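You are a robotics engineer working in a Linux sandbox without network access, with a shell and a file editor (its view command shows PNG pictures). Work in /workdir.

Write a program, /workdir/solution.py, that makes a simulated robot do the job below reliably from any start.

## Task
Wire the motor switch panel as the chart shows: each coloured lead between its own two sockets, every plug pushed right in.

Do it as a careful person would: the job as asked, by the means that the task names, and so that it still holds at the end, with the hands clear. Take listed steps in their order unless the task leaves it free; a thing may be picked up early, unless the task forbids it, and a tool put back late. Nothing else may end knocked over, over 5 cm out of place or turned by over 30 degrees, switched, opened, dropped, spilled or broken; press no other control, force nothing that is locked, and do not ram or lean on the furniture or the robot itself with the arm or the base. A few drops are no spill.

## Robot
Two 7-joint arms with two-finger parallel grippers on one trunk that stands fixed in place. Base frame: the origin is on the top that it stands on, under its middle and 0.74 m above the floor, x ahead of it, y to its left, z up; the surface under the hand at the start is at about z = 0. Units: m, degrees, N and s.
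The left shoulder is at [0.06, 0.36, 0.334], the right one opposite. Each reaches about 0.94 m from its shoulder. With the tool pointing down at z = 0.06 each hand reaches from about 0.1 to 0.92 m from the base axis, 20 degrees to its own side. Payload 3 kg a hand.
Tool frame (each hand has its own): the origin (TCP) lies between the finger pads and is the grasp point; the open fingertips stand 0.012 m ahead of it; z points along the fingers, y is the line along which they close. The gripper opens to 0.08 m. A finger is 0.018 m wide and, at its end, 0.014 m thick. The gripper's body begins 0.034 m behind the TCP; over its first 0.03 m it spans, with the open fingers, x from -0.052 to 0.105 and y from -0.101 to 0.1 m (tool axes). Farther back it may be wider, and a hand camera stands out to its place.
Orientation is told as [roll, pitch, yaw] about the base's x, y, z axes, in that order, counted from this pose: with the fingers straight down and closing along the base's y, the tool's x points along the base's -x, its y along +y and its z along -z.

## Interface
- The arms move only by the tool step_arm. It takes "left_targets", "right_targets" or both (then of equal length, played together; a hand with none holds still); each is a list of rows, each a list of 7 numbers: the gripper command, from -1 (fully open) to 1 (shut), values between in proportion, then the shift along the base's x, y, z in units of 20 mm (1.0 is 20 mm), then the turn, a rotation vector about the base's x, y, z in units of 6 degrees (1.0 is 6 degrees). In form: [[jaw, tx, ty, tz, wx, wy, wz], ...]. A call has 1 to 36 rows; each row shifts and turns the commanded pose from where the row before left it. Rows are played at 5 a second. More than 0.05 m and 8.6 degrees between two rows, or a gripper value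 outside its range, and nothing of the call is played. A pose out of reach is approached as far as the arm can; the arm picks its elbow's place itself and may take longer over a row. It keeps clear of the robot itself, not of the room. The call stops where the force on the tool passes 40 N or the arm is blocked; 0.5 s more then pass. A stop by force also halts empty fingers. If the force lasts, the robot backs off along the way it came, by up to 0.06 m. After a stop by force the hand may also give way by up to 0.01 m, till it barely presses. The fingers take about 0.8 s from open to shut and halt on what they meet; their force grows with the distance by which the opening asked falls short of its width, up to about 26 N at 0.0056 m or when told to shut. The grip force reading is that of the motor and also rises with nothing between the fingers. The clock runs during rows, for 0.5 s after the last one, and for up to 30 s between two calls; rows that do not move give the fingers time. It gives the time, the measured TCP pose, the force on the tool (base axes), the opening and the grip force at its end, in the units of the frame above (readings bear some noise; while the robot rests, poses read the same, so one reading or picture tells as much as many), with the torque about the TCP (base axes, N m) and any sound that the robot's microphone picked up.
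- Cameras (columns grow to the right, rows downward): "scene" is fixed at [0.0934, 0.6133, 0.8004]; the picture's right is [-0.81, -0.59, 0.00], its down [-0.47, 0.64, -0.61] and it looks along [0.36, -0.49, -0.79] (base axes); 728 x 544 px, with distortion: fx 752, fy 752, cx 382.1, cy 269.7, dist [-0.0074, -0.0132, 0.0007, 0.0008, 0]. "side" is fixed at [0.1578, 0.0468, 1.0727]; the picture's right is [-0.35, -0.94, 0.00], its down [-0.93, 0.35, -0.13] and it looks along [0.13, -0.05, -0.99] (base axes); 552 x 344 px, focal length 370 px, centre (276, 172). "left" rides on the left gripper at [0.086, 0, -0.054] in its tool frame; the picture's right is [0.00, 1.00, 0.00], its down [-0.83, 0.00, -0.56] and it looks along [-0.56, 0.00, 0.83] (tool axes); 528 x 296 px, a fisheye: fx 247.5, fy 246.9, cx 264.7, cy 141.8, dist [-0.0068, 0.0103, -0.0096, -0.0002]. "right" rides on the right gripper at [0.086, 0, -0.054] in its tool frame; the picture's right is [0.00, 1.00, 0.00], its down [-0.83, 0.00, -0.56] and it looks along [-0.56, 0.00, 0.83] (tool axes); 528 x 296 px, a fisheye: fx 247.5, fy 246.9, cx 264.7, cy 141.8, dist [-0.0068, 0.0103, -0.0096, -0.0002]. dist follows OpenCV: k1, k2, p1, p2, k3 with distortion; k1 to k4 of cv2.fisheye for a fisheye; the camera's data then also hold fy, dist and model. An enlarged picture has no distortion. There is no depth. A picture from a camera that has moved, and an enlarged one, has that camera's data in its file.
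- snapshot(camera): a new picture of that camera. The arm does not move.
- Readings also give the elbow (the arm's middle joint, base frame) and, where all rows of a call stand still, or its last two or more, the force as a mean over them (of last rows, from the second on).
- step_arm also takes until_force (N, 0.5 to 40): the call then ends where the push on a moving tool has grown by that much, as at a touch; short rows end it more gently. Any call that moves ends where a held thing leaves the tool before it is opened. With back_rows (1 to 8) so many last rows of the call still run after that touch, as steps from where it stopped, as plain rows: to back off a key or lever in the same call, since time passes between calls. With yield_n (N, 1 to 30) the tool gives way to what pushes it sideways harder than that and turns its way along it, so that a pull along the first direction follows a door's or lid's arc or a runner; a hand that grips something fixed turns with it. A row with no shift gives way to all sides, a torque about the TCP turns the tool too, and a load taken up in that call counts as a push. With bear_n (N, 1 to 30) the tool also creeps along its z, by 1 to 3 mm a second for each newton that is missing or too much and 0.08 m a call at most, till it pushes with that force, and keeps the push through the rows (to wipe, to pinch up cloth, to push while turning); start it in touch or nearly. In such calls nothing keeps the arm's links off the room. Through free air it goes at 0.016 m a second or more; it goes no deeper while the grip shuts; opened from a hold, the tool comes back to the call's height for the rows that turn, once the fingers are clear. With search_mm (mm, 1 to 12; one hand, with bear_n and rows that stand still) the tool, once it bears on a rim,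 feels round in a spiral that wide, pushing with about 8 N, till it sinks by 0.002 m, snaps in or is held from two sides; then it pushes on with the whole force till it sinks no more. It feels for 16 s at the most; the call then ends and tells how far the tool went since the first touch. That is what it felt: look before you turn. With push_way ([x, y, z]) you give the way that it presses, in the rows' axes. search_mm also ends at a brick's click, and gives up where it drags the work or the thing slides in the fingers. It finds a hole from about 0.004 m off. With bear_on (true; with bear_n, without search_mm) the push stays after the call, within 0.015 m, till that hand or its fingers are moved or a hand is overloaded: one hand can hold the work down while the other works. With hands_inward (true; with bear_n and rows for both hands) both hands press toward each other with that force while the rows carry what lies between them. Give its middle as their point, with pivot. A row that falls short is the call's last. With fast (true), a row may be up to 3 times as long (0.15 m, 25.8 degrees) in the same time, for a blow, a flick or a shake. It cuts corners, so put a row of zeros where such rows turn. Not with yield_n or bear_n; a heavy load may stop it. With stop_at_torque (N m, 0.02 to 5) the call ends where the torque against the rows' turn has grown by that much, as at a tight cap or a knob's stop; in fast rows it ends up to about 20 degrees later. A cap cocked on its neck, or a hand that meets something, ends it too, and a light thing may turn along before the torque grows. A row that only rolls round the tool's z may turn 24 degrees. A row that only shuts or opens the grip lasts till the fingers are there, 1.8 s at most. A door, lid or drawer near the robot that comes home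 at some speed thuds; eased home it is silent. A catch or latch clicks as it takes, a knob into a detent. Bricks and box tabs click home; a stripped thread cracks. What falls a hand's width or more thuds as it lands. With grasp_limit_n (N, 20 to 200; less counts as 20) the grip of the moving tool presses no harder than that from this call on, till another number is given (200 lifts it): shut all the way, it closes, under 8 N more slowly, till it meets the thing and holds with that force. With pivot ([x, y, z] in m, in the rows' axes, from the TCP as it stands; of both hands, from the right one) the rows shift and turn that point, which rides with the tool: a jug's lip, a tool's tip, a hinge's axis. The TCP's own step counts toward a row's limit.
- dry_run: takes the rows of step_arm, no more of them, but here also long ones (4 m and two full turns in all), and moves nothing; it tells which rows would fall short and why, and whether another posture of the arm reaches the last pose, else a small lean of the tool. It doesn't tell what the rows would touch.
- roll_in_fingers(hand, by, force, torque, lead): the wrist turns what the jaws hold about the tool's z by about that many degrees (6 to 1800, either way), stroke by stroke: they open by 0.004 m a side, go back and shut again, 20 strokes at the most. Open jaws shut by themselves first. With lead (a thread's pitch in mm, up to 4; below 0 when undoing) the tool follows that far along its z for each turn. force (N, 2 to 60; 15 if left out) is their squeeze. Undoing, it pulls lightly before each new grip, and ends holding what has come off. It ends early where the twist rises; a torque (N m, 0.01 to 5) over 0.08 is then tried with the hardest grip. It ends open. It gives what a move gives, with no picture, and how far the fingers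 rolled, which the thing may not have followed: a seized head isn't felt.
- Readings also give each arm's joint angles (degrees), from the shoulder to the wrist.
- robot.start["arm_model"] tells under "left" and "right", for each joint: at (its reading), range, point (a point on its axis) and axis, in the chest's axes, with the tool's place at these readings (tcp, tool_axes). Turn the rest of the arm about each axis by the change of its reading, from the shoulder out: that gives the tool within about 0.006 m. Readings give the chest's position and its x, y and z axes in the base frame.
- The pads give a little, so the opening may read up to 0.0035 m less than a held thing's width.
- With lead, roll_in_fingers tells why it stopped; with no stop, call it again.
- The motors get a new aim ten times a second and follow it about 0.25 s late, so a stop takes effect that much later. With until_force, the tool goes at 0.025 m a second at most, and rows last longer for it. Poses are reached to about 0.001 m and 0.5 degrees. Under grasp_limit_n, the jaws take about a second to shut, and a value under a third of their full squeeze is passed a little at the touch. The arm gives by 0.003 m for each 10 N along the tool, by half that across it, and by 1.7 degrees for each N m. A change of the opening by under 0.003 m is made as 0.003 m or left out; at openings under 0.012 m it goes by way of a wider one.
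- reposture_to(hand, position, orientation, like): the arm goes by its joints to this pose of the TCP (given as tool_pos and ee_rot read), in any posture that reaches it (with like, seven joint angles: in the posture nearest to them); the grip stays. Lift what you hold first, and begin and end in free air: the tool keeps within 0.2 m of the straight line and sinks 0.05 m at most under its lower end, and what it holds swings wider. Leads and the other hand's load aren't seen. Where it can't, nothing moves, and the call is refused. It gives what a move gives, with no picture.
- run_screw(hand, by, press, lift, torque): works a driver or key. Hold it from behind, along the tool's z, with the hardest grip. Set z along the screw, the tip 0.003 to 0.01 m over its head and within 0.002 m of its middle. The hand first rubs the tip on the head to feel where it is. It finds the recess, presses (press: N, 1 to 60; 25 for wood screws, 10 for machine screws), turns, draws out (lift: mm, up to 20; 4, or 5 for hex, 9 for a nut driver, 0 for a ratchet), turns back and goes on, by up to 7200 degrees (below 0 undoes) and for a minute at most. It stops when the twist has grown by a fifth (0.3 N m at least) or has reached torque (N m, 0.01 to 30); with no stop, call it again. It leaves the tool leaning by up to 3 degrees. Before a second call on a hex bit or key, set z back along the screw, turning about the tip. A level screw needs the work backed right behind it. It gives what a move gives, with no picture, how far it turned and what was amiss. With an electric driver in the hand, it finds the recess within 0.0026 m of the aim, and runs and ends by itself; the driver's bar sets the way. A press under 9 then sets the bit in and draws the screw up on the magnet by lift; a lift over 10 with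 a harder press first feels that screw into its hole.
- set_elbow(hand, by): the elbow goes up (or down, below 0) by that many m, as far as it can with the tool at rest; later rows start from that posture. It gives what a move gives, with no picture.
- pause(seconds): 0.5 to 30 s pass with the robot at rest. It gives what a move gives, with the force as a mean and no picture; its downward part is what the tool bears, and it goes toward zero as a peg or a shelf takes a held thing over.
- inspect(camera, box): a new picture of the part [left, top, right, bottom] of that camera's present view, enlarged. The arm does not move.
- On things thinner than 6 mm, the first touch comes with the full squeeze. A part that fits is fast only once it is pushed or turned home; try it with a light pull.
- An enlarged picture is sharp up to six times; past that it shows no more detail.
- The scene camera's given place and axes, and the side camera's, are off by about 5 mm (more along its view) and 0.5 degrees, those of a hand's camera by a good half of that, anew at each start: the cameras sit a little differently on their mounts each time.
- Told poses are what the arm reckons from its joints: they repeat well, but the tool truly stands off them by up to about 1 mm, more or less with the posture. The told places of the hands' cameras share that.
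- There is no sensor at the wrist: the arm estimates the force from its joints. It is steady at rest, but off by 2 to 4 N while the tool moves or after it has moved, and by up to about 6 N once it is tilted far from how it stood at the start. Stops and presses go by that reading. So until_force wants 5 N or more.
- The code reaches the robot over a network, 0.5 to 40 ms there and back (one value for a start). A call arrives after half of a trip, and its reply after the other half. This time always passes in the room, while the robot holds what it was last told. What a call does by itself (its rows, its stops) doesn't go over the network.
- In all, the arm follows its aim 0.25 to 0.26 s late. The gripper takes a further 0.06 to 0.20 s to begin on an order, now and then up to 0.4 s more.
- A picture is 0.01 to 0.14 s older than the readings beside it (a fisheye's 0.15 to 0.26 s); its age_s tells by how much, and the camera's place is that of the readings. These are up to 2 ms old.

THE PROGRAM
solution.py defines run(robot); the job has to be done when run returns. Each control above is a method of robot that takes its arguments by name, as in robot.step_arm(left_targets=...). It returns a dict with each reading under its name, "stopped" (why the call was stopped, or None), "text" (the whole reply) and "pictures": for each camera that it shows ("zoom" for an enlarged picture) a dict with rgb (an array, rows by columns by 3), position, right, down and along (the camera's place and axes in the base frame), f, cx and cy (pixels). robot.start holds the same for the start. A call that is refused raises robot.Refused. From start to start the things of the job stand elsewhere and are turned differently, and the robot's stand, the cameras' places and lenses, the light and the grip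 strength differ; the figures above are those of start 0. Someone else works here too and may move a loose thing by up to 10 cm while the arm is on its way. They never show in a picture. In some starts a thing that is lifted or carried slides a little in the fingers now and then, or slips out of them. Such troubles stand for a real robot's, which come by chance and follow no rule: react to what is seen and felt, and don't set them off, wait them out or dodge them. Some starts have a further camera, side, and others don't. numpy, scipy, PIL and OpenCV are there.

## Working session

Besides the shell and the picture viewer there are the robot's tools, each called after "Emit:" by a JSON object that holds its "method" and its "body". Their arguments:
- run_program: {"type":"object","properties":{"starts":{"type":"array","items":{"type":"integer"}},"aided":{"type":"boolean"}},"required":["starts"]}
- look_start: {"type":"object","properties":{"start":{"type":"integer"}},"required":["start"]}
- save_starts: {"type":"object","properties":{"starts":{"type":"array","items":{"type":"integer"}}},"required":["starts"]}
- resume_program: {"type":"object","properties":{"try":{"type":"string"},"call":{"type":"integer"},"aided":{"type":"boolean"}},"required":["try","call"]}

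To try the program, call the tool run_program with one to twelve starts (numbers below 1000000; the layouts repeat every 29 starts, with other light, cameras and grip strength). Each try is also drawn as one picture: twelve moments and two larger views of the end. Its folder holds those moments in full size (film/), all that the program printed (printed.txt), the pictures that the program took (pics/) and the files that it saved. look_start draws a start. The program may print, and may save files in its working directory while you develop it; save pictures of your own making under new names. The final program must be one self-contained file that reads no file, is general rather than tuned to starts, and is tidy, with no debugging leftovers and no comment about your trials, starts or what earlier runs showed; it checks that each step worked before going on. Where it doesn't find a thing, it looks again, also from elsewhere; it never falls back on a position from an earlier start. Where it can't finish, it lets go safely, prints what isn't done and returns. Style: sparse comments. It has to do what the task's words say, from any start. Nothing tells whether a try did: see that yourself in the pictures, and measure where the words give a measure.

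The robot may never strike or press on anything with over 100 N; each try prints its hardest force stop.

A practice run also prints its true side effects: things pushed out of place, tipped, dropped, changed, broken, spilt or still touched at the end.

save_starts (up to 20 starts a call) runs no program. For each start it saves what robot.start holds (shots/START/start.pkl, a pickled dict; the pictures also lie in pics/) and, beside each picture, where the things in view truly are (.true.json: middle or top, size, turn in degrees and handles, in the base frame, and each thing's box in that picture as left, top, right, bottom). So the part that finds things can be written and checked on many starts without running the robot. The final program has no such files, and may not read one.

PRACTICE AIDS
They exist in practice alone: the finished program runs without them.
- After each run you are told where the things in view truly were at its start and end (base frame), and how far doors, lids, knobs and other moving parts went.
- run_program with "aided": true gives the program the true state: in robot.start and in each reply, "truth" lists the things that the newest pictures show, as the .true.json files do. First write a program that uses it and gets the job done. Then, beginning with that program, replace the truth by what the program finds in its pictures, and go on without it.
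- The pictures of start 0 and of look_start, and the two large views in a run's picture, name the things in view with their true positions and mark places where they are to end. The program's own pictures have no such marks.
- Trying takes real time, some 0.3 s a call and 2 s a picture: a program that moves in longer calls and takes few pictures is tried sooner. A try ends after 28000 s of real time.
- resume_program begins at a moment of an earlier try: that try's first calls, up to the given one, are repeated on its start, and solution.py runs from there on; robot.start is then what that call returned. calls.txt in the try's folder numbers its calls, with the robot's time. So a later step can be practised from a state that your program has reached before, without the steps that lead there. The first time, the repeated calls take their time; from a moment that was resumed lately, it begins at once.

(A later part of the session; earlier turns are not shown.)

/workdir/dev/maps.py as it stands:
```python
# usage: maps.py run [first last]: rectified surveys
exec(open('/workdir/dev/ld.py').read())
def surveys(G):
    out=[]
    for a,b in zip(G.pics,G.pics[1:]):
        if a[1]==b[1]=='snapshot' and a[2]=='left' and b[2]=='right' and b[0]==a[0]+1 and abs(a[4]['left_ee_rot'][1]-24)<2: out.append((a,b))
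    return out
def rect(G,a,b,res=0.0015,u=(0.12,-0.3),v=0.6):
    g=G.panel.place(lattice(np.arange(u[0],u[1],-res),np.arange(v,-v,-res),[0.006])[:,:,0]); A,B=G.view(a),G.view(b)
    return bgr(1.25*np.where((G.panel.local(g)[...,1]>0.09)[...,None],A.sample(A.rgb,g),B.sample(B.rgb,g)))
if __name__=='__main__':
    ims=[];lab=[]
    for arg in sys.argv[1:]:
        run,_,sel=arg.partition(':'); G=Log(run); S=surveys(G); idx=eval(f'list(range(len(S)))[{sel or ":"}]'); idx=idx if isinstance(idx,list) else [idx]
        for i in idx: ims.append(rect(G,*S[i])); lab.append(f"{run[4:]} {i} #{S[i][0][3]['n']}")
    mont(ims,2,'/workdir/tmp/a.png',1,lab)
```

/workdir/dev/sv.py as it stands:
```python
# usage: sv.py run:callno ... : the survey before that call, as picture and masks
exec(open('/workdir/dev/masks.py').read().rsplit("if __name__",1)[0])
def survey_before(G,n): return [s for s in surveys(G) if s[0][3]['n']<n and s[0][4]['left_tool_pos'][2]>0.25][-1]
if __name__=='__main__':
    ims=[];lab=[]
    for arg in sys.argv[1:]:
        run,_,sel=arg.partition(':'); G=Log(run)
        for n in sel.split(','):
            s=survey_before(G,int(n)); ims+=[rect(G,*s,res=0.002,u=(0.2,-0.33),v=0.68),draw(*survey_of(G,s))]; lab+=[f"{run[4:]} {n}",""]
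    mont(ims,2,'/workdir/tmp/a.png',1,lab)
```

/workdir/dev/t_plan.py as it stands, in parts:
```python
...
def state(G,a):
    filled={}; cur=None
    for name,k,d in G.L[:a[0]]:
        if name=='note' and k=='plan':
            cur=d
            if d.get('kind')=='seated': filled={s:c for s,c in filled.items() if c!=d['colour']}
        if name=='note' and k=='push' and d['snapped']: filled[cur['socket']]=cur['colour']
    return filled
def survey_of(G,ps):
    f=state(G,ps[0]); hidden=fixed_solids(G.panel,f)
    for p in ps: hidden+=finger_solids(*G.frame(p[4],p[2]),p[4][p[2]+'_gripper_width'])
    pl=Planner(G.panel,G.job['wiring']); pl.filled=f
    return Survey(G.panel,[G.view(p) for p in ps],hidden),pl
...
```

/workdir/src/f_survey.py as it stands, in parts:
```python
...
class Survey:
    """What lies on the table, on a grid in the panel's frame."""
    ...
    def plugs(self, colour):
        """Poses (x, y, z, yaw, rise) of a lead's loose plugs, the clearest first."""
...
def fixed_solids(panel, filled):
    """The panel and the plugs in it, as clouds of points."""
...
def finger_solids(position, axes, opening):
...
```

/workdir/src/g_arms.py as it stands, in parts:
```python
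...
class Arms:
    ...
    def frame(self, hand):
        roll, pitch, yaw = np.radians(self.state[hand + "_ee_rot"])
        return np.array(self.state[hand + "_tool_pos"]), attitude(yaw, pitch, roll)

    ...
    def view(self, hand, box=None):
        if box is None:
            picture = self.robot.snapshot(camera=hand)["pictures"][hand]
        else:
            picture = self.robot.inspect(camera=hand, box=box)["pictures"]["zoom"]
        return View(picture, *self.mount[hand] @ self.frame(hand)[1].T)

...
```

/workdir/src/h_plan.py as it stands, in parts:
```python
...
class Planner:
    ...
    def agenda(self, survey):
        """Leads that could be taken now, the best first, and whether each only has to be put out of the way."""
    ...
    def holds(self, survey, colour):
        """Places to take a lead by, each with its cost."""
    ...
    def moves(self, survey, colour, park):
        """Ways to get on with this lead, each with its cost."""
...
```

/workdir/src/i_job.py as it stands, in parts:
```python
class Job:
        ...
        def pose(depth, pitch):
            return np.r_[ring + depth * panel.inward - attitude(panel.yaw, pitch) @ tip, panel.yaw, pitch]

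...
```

View /workdir/tmp/a.png

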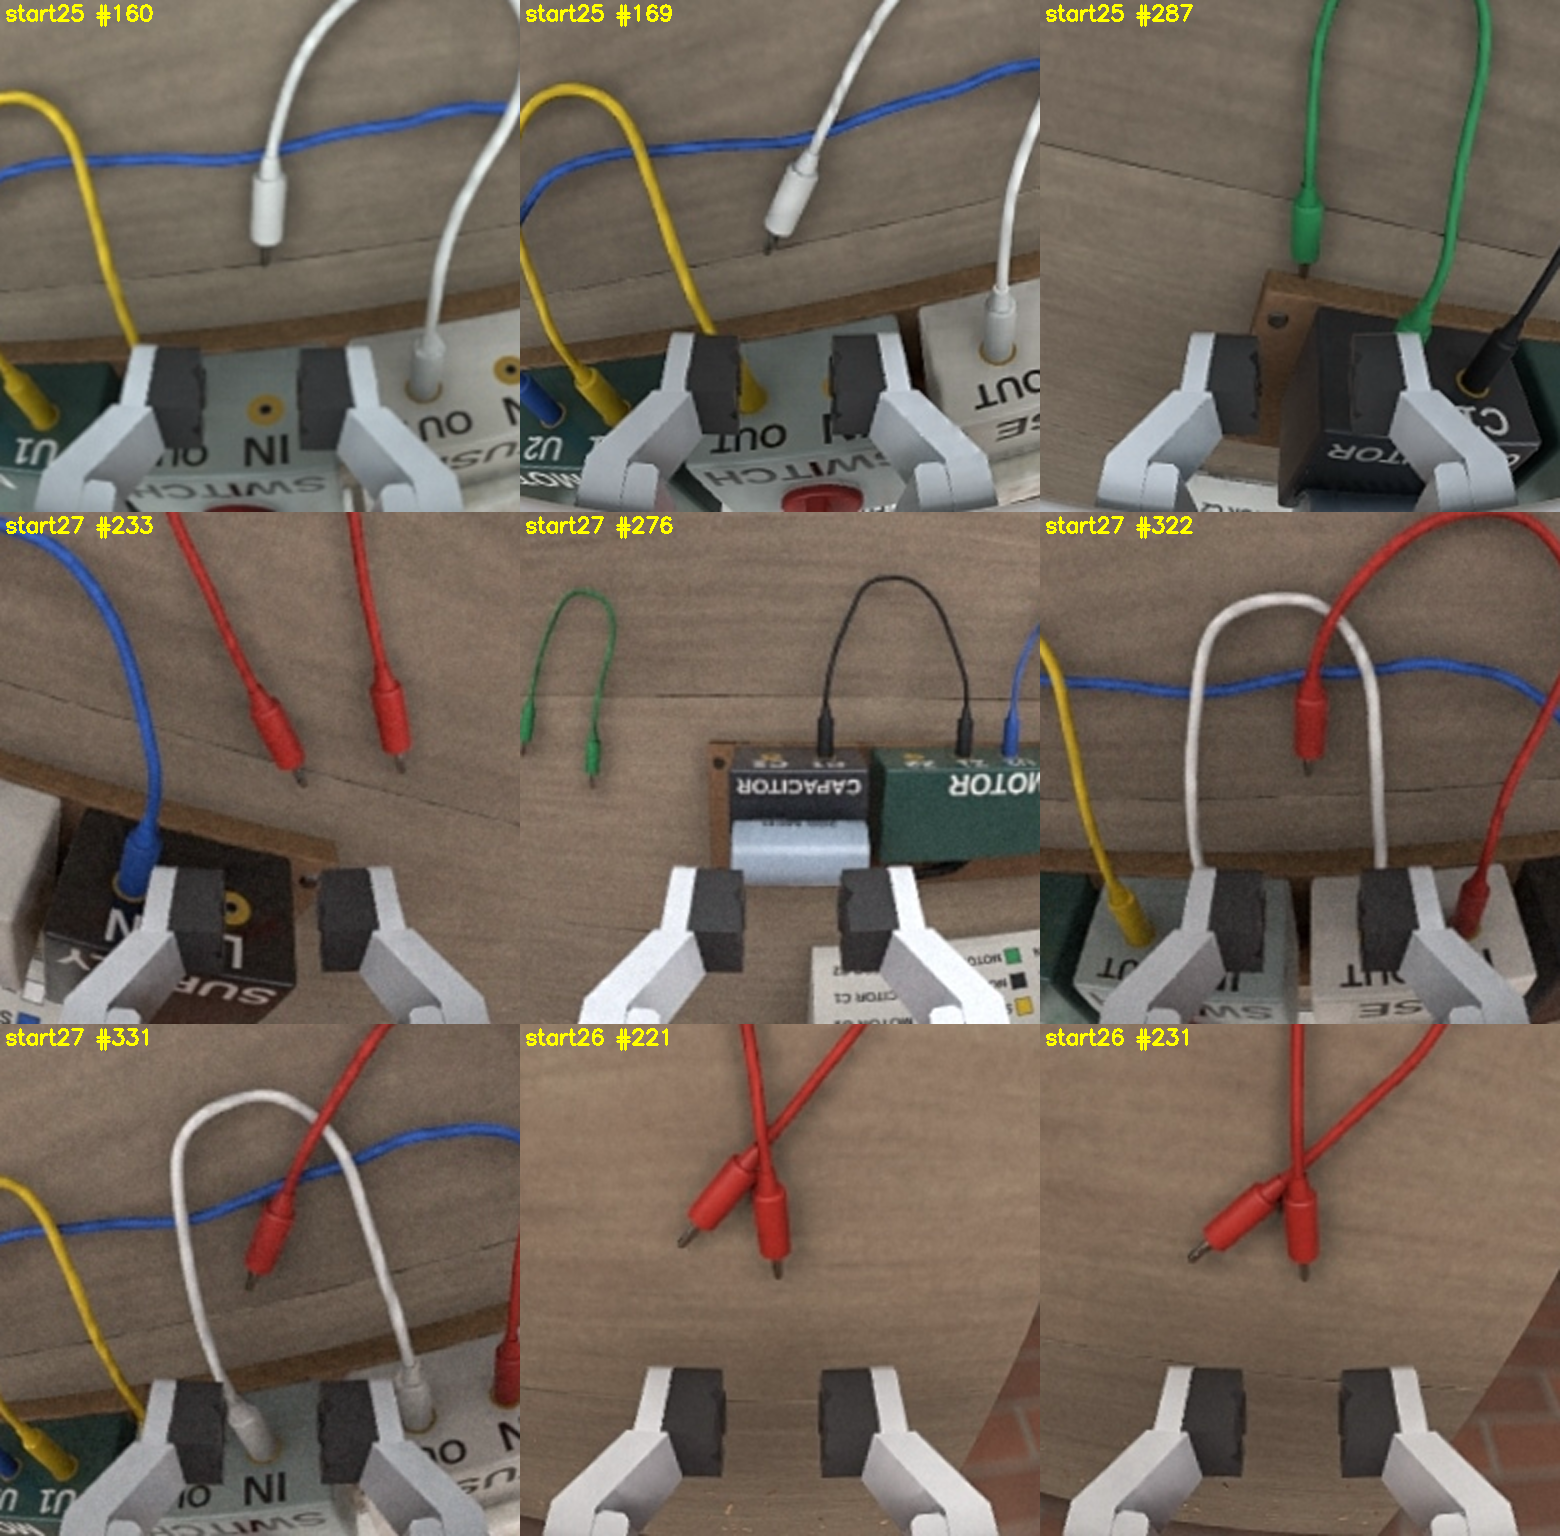

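```bash
cd /workdir; cat dev/t_plan.py; cat dev/masks.py | head -40
```

```text
# usage: t_plan.py run:index ... : planner options on a logged survey
exec(open('/workdir/dev/maps.py').read().split("if __name__")[0])
def state(G,a):
    filled={}; cur=None
    for name,k,d in G.L[:a[0]]:
        if name=='note' and k=='plan':
            cur=d
            if d.get('kind')=='seated': filled={s:c for s,c in filled.items() if c!=d['colour']}
        if name=='note' and k=='push' and d['snapped']: filled[cur['socket']]=cur['colour']
    return filled
def survey_of(G,ps):
    f=state(G,ps[0]); hidden=fixed_solids(G.panel,f)
    for p in ps: hidden+=finger_solids(*G.frame(p[4],p[2]),p[4][p[2]+'_gripper_width'])
    pl=Planner(G.panel,G.job['wiring']); pl.filled=f
    return Survey(G.panel,[G.view(p) for p in ps],hidden),pl
if __name__=='__main__':
  for arg in sys.argv[1:]:
    run,_,sel=arg.partition(':'); G=Log(run); sv,pl=survey_of(G,surveys(G)[int(sel)]); t=time.time()
    ag=pl.agenda(sv); M=sorted([o for o in pl.moves(sv,*ag[0]) if o[0]<np.inf],key=lambda o:o[0]); print(arg,sorted(pl.filled),ag[:2],len(M),f'{time.time()-t:.1f}s')
    print('   holds',[(round(c,1),h.kind,G.uvz(h.pose)[:2].round().tolist(),round(np.degrees(h.pose[3])),h.side,h.run_in) for c,h in pl.holds(sv,ag[0][0])])
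    for c,m in M[:2]: print('  ',round(c,1),m.hand,m.hold.kind,G.uvz(m.hold.pose),'side',m.hold.side,'yaw',round(np.degrees(m.grasp[3])),'pitch',m.grasp[4],'->',m.socket,G.uvz(m.goal)); pl.carry_legs(m,m.grasp)
# usage: masks.py run:idx ... lead masks + plugs
exec(open('/workdir/dev/maps.py').read().split("if __name__")[0])
src=open('/workdir/dev/t_plan.py').read(); exec(src[src.index('def state'):src.rindex("if __name__")])
COL=dict(red=(0,0,255),blue=(255,80,0),white=(255,255,255),yellow=(0,220,255),black=(0,0,0),green=(0,170,0))
def draw(sv,pl):
    im=np.full(sv.bare.shape+(3,),90,np.uint8); im[sv.on_table]=140
    for c in COLOURS: im[sv.lead(c)]=COL[c]
    im=np.ascontiguousarray(im)
    for c in COLOURS:
        for p in sv.plugs(c)[:len(pl.free_sockets(c))]:
            a,b=[tuple(((sv.panel.local(q)[:2]-[sv.US[0],sv.VS[0]])/sv.STEP)[::-1].round().astype(int)) for q in (p[:3],p[:3]+0.035*plug_axis(p))]
            cv2.line(im,a,b,(255,0,255),1)
    return np.ascontiguousarray(im[::-1,::-1])
if __name__=='__main__':
    ims=[];lab=[]
    for arg in sys.argv[1:]:
        run,_,sel=arg.partition(':'); G=Log(run); S=surveys(G)
        for i in sel.split(','): ims.append(draw(*survey_of(G,S[int(i)]))); lab.append(f"{run[4:]} {i}")
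    mont(ims,2,'/workdir/tmp/a.png',1,lab)
```

```bash
cd /workdir; cat > dev/opt.py <<'E'
# usage: opt.py run:callno[:colour[:park]] : the planner's options on the survey before that call
exec(open('/workdir/dev/sv.py').read().rsplit("if __name__",1)[0])
for arg in sys.argv[1:]:
    run,n,*rest=arg.split(':'); G=Log(run); sv,pl=survey_of(G,survey_before(G,int(n))); t=time.time()
    ag=[(rest[0],len(rest)>1)] if rest else pl.agenda(sv)
    M=sorted([o for o in pl.moves(sv,*ag[0]) if o[0]<np.inf],key=first); print(arg,sorted(pl.filled),ag[:2],len(M),f'{time.time()-t:.1f}s')
    print('   holds',[(round(float(c),1),h.kind,G.uvz(h.pose)[:2].round().tolist(),round(np.degrees(h.pose[3])),h.side,h.run_in) for c,h in pl.holds(sv,ag[0][0])][:8])
    seen=set()
    for c,m in M:
        key=(m.hand,m.hold.kind,tuple(m.hold.pose),m.hold.run_in,m.socket)
        if key in seen or len(seen)>=8: continue
        seen.add(key); print('  ',round(c,1),m.hand,m.hold.kind,G.uvz(m.hold.pose)[:2],'in',m.hold.run_in,'side',m.hold.side,'yaw',round(np.degrees(m.grasp[3])),'pitch',m.grasp[4],'->',m.socket,G.uvz(m.goal)[:2])
E
python3 dev/opt.py 022_start27:258 022_start27:162 022_start26:219 022_start1:262
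```

```text
022_start27:258 [1, 3, 4, 5, 6, 7, 8, 10] [('red', False), ('green', False)] 106 2.0s
   holds [(0.0, 'plug', [-51.0, 264.0], 43, 1, 0.0), (3.0, 'plug', [-51.0, 264.0], 43, 1, 0.02), (0.0, 'plug', [-73.0, 300.0], 37, -1, 0.0), (3.0, 'plug', [-73.0, 300.0], 37, -1, 0.02), (9.0, 'cable', [-79.0, 238.0], 40, 1, 0.0), (9.0, 'cable', [-128.0, 260.0], 30, -1, 0.0), (9.0, 'cable', [-94.0, 282.0], 30, -1, 0.0), (9.0, 'cable', [-112.0, 270.0], 30, -1, 0.0)]
   6.8 right plug [-51. 264.] in 0.0 side 1 yaw 20 pitch -0.25 -> 0 [-50.3 261. ]
   9.8 right plug [-51. 264.] in 0.02 side 1 yaw 15 pitch -0.25 -> 0 [-47.3 261. ]
   14.8 right plug [-51. 264.] in 0.0 side 1 yaw 20 pitch -0.25 -> None [  68.7 -590. ]
   14.9 right plug [-73.3 299.7] in 0.0 side -1 yaw 19 pitch -0.13 -> 0 [-46.1 261. ]
   15.8 right plug [-73.3 299.7] in 0.0 side -1 yaw 19 pitch -0.13 -> None [  69.9 -560. ]
   16.9 right plug [-51. 264.] in 0.0 side 1 yaw 20 pitch -0.25 -> 2 [-47.3 159. ]
   17.4 right plug [-73.3 299.7] in 0.0 side -1 yaw 19 pitch -0.13 -> 2 [-46.1 159. ]
   18.2 right plug [-51. 264.] in 0.02 side 1 yaw 15 pitch -0.25 -> None [  68.7 -620. ]
022_start27:162 [1, 3, 4, 5, 6, 7] [('red', False), ('red', True)] 271 2.5s
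   holds [(0.0, 'plug', [-77.0, -164.0], 21, -1, 0.0), (3.0, 'plug', [-77.0, -164.0], 21, -1, 0.02), (0.0, 'plug', [-62.0, -208.0], 20, 1, 0.0), (3.0, 'plug', [-62.0, -208.0], 20, 1, 0.02), (9.0, 'cable', [-168.0, -196.0], 30, -1, 0.0), (9.0, 'cable', [-102.0, -223.0], 20, 1, 0.0), (9.0, 'cable', [-108.0, -175.0], 20, -1, 0.0), (9.0, 'cable', [-122.0, -230.0], 30, 1, 0.0)]
   4.0 right plug [ -62. -208.] in 0.0 side 1 yaw 20 pitch -0.13 -> 0 [-46.1 261. ]
   7.5 right plug [ -62. -208.] in 0.02 side 1 yaw 20 pitch 0.0 -> 0 [-45. 261.]
   11.0 right plug [ -62. -208.] in 0.0 side 1 yaw 20 pitch -0.13 -> None [  69.9 -620. ]
   12.1 right plug [ -77. -164.] in 0.0 side -1 yaw 21 pitch 0.0 -> None [  71. -530.]
   12.3 right plug [ -77. -164.] in 0.0 side -1 yaw 21 pitch 0.0 -> 0 [-45. 261.]
   14.2 right plug [ -62. -208.] in 0.0 side 1 yaw 20 pitch -0.13 -> 2 [-46.1 159. ]
   14.4 right plug [ -62. -208.] in 0.02 side 1 yaw 20 pitch 0.0 -> None [  71. -620.]
   14.7 right plug [ -77. -164.] in 0.0 side -1 yaw 21 pitch 0.0 -> 2 [-45. 159.]
022_start26:219 [1, 3, 4, 5, 6, 7, 8, 10] [('red', False), ('green', False)] 221 2.7s
   holds [(15.3, 'plug', [75.0, 565.0], -2, -1, 0.0), (7.7, 'plug', [75.0, 565.0], -2, -1, 0.035), (18.6, 'plug', [59.0, 545.0], -42, -1, 0.0), (9.6, 'plug', [59.0, 545.0], -42, -1, 0.05), (9.0, 'cable', [3.0, 558.0], 10, 1, 0.0), (9.0, 'cable', [-13.0, 554.0], 0, 1, 0.0), (9.0, 'cable', [2.0, 588.0], -30, -1, 0.0), (9.0, 'cable', [-30.0, 555.0], -20, 1, 0.0)]
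   17.9 left cable [  2.9 557.5] in 0.0 side 1 yaw 10 pitch 0.0 -> None [ 11. 560.]
   17.9 left cable [-13. 554.] in 0.0 side 1 yaw 0 pitch 0.0 -> None [ 11. 560.]
   17.9 left cable [-29.5 554.9] in 0.0 side 1 yaw -20 pitch 0.0 -> None [ 11. 560.]
   18.4 left plug [ 75.  564.7] in 0.035 side -1 yaw -2 pitch 0.0 -> None [ 11. 620.]
   19.7 left cable [  1.8 587.5] in 0.0 side -1 yaw -30 pitch 0.0 -> None [ 11. 620.]
   19.8 left plug [ 75.  564.7] in 0.035 side -1 yaw -2 pitch 0.0 -> 0 [-45. 261.]
   20.4 left plug [ 59.  544.7] in 0.05 side -1 yaw -42 pitch 0.0 -> None [ 11. 620.]
   21.8 left plug [ 59.  544.7] in 0.05 side -1 yaw -42 pitch 0.0 -> 0 [-45. 261.]
022_start1:262 [0, 1, 2, 3, 4, 5, 6, 7, 8, 10, 11] [('green', False)] 18 0.7s
   holds [(0.0, 'plug', [-11.0, -348.0], -9, 1, 0.0), (3.0, 'plug', [-11.0, -348.0], -9, 1, 0.02), (14.0, 'seated', [-10.0, -261.0], 0, 1, 0.0)]
   25.3 left seated [ -10. -261.] in 0.0 side 1 yaw 0 pitch -0.25 -> None [ 68.7 530. ]
   27.4 left seated [ -10. -261.] in 0.0 side 1 yaw 0 pitch -0.25 -> 11 [ -47.3 -261. ]
   28.6 left seated [ -10. -261.] in 0.0 side 1 yaw 0 pitch -0.25 -> 9 [ -47.3 -159. ]
```

```bash
cd /workdir; cat > dev/t_near.py <<'E'
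# near looks: error of the plug's pose, with and without the board masked
exec(open('/workdir/dev/masks.py').read().rsplit("if __name__",1)[0])
out=[]
for run in sys.argv[1:]:
    G=Log(run); plan=None
    for i,(name,k,d) in enumerate(G.L):
        if name=='note' and k=='plan': plan=d
        if name=='snapshot' and plan and plan['kind']=='plug' and plan['colour']!='white':
            p=[p for p in G.pics if p[0]==i][0]; st=p[4]; h=p[2]
            if not 0.09<st[h+'_tool_pos'][2]<0.12: continue
            T=[t for t in d.get('truth',[]) if t['name']==plan['colour']+' plug']
            if not T: continue
            t=min(T,key=lambda t:np.linalg.norm(t['centre']-plan['plug'][:3])); u=G.uvz(t['centre'])
            if u[0]<-55 or abs(u[1])>350: continue
            res=[]
            for cut in (0,6):
                hidden=fixed_solids(G.panel,state(G,p))[cut:]+finger_solids(*G.frame(st,h),st[h+'_gripper_width'])
                P=Survey(G.panel,[G.view(p)],hidden).plugs(plan['colour'])
                if not P: res.append(None); continue
                q=min(P,key=lambda q:np.linalg.norm(q[:2]-t['centre'][:2])); res.append((G.uvz(q)-u)[:2].round(1).tolist()+[round(np.degrees(q[3])-t['yaw']-90)])
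            print(run,d['n'],plan['colour'],u[:2].round(),'survey',(G.uvz(plan['plug'])-u)[:2].round(),*res)
E
python3 dev/t_near.py $(cd runs; ls -d 017_* 022_*)
```

```text
017_start19 14 red [-49. -74.] survey [-0. -2.] [-0.1, -1.2, 0] [-0.1, -1.2, 0]
017_start19 79 blue [-53.  76.] survey [-1. -0.] [0.0, -0.5, -1] [0.0, -0.5, -1]
017_start19 118 yellow [-48.  38.] survey [-1. -0.] [-0.7, 1.2, 0] [-0.7, 1.2, 0]
017_start19 246 black [ -41. -196.] survey [-1. -2.] [-0.5, 0.8, 0] [-0.5, 0.8, 0]
017_start26 148 black [ -47. -306.] survey [-2.  0.] [0.0, -0.4, 0] [0.0, -0.4, 0]
017_start26 385 blue [-54. 141.] survey [ 1. -1.] [1.2, -0.4, 1] [1.2, -0.4, 1]
017_start26 541 red [-50. 341.] survey [ 0. -2.] [0.4, -0.4, 1] [0.4, -0.4, 1]
017_start27 106 yellow [-38.  13.] survey [-1. -2.] [0.3, -0.6, 0] [0.7, -0.6, 0]
017_start27 205 red [-40. 334.] survey [-2. -1.] [0.1, -0.6, 0] [0.1, -0.6, 0]
017_start27 223 black [ -49. -272.] survey [-0. -1.] [-0.9, -0.2, 0] [-0.9, -0.2, 0]
017_start27 488 green [ -10. -260.] survey [-46.  11.] None None
017_start27 557 green [ -10. -260.] survey [-46.  12.] None None
017_start27 663 green [ -10. -260.] survey [-46.  11.] None None
017_start27 769 green [ -10. -260.] survey [-43.  12.] None None
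017_start4 46 green [-52. 178.] survey [ 0. -1.] [-0.8, 0.5, 0] [-0.8, 0.5, 0]
017_start4 119 yellow [-33.  16.] survey [ 0. -1.] [0.5, -0.1, -5] [0.5, -0.1, -5]
017_start4 198 black [ -43. -195.] survey [-1. -2.] [-1.8, -0.5, -1] [-1.8, -0.5, -1]
017_start4 279 green [ -25. -309.] survey [-0. -2.] [-3.8, -0.5, 1] [0.9, 0.2, 1]
017_start8 122 yellow [-43.  23.] survey [-2. -1.] [0.1, 0.1, 0] [0.1, 0.1, 0]
017_start8 201 red [-47. 337.] survey [-2. -2.] [-0.4, -0.3, 0] [-0.4, -0.3, 0]
017_start8 258 black [ -37. -201.] survey [0. 1.] [-0.8, 0.1, -180] [-0.8, 0.1, -180]
022_start1 105 yellow [-50.  32.] survey [-2. -1.] [-0.7, 0.6, -1] [-0.7, 0.6, -1]
022_start1 185 red [-44. 338.] survey [-2. -0.] [0.9, -1.0, 0] [0.9, -1.0, 0]
022_start1 225 black [ -41. -194.] survey [ 0. -2.] [-1.6, 0.8, -1] [-1.6, 0.8, -1]
022_start1 304 green [ -46. -331.] survey [-0. -2.] [-1.1, 0.0, -1] [-1.1, 0.0, -1]
022_start25 121 yellow [-33.  27.] survey [-0. -4.] [-0.2, 0.6, -2] [-0.2, 0.6, -2]
022_start25 208 black [ -43. -196.] survey [-2. -0.] [-1.4, -0.1, -1] [-1.4, -0.1, -1]
022_start25 247 red [-50. 343.] survey [-3. -2.] [-1.6, -0.1, 1] [-1.6, -0.1, 1]
022_start25 287 green [ -23. -300.] survey [-2. -1.] [-6.8, -1.4, 4] [-0.4, -0.4, 3]
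022_start25 316 green [ -40. -169.] survey [-2.  1.] [0.8, -0.4, -9] [0.8, -0.4, -9]
022_start26 84 blue [-46. 139.] survey [ 0. -2.] [0.1, -0.3, 0] [0.1, -0.3, 0]
022_start26 182 black [ -47. -305.] survey [-1.  0.] [0.3, -1.3, 0] [0.3, -1.3, 0]
022_start26 202 black [ -42. -195.] survey [-1.  1.] [0.1, -0.3, 0] [0.1, -0.3, 0]
022_start26 446 green [ -46. -339.] survey [-1.  0.] [-0.7, -0.6, 0] [-0.7, -0.6, 0]
022_start27 106 yellow [-43.  32.] survey [-2. -2.] [-0.2, -0.5, -1] [-0.2, -0.5, -1]
022_start27 188 black [ -49. -272.] survey [ 0. -1.] [-0.9, -0.1, 0] [-0.9, -0.1, 0]
022_start27 208 black [ -43. -196.] survey [-0. -0.] [-1.4, 0.8, 0] [-1.4, 0.8, 0]
022_start27 227 red [-50. 264.] survey [-2.  0.] [0.9, 0.1, 1] [0.9, 0.1, 1]
022_start27 233 red [-50. 264.] survey [-2. -1.] [0.5, -0.2, 1] [0.5, -0.2, 1]
022_start27 253 red [-50. 264.] survey [-2. -0.] [1.2, -0.5, 1] [1.2, -0.5, 1]
022_start27 441 red [-54.  76.] survey [-3. -1.] [0.6, -0.9, 0] [0.6, -0.9, 0]
022_start28 105 yellow [-52.  28.] survey [ 0. -3.] [0.4, -0.1, 0] [0.4, -0.1, 0]
022_start28 185 red [-43. 328.] survey [ 2. -1.] [0.9, 0.2, -1] [0.9, 0.2, -1]
022_start28 204 black [ -51. -277.] survey [ 0. -1.] [2.0, 0.3, 0] [2.0, 0.3, 0]
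022_start28 224 black [ -45. -194.] survey [ 0. -1.] [1.3, 0.6, -1] [1.3, 0.6, -1]
022_start28 264 green [ -50. -340.] survey [-0. -2.] [1.8, -0.7, -1] [1.8, -0.7, -1]
```

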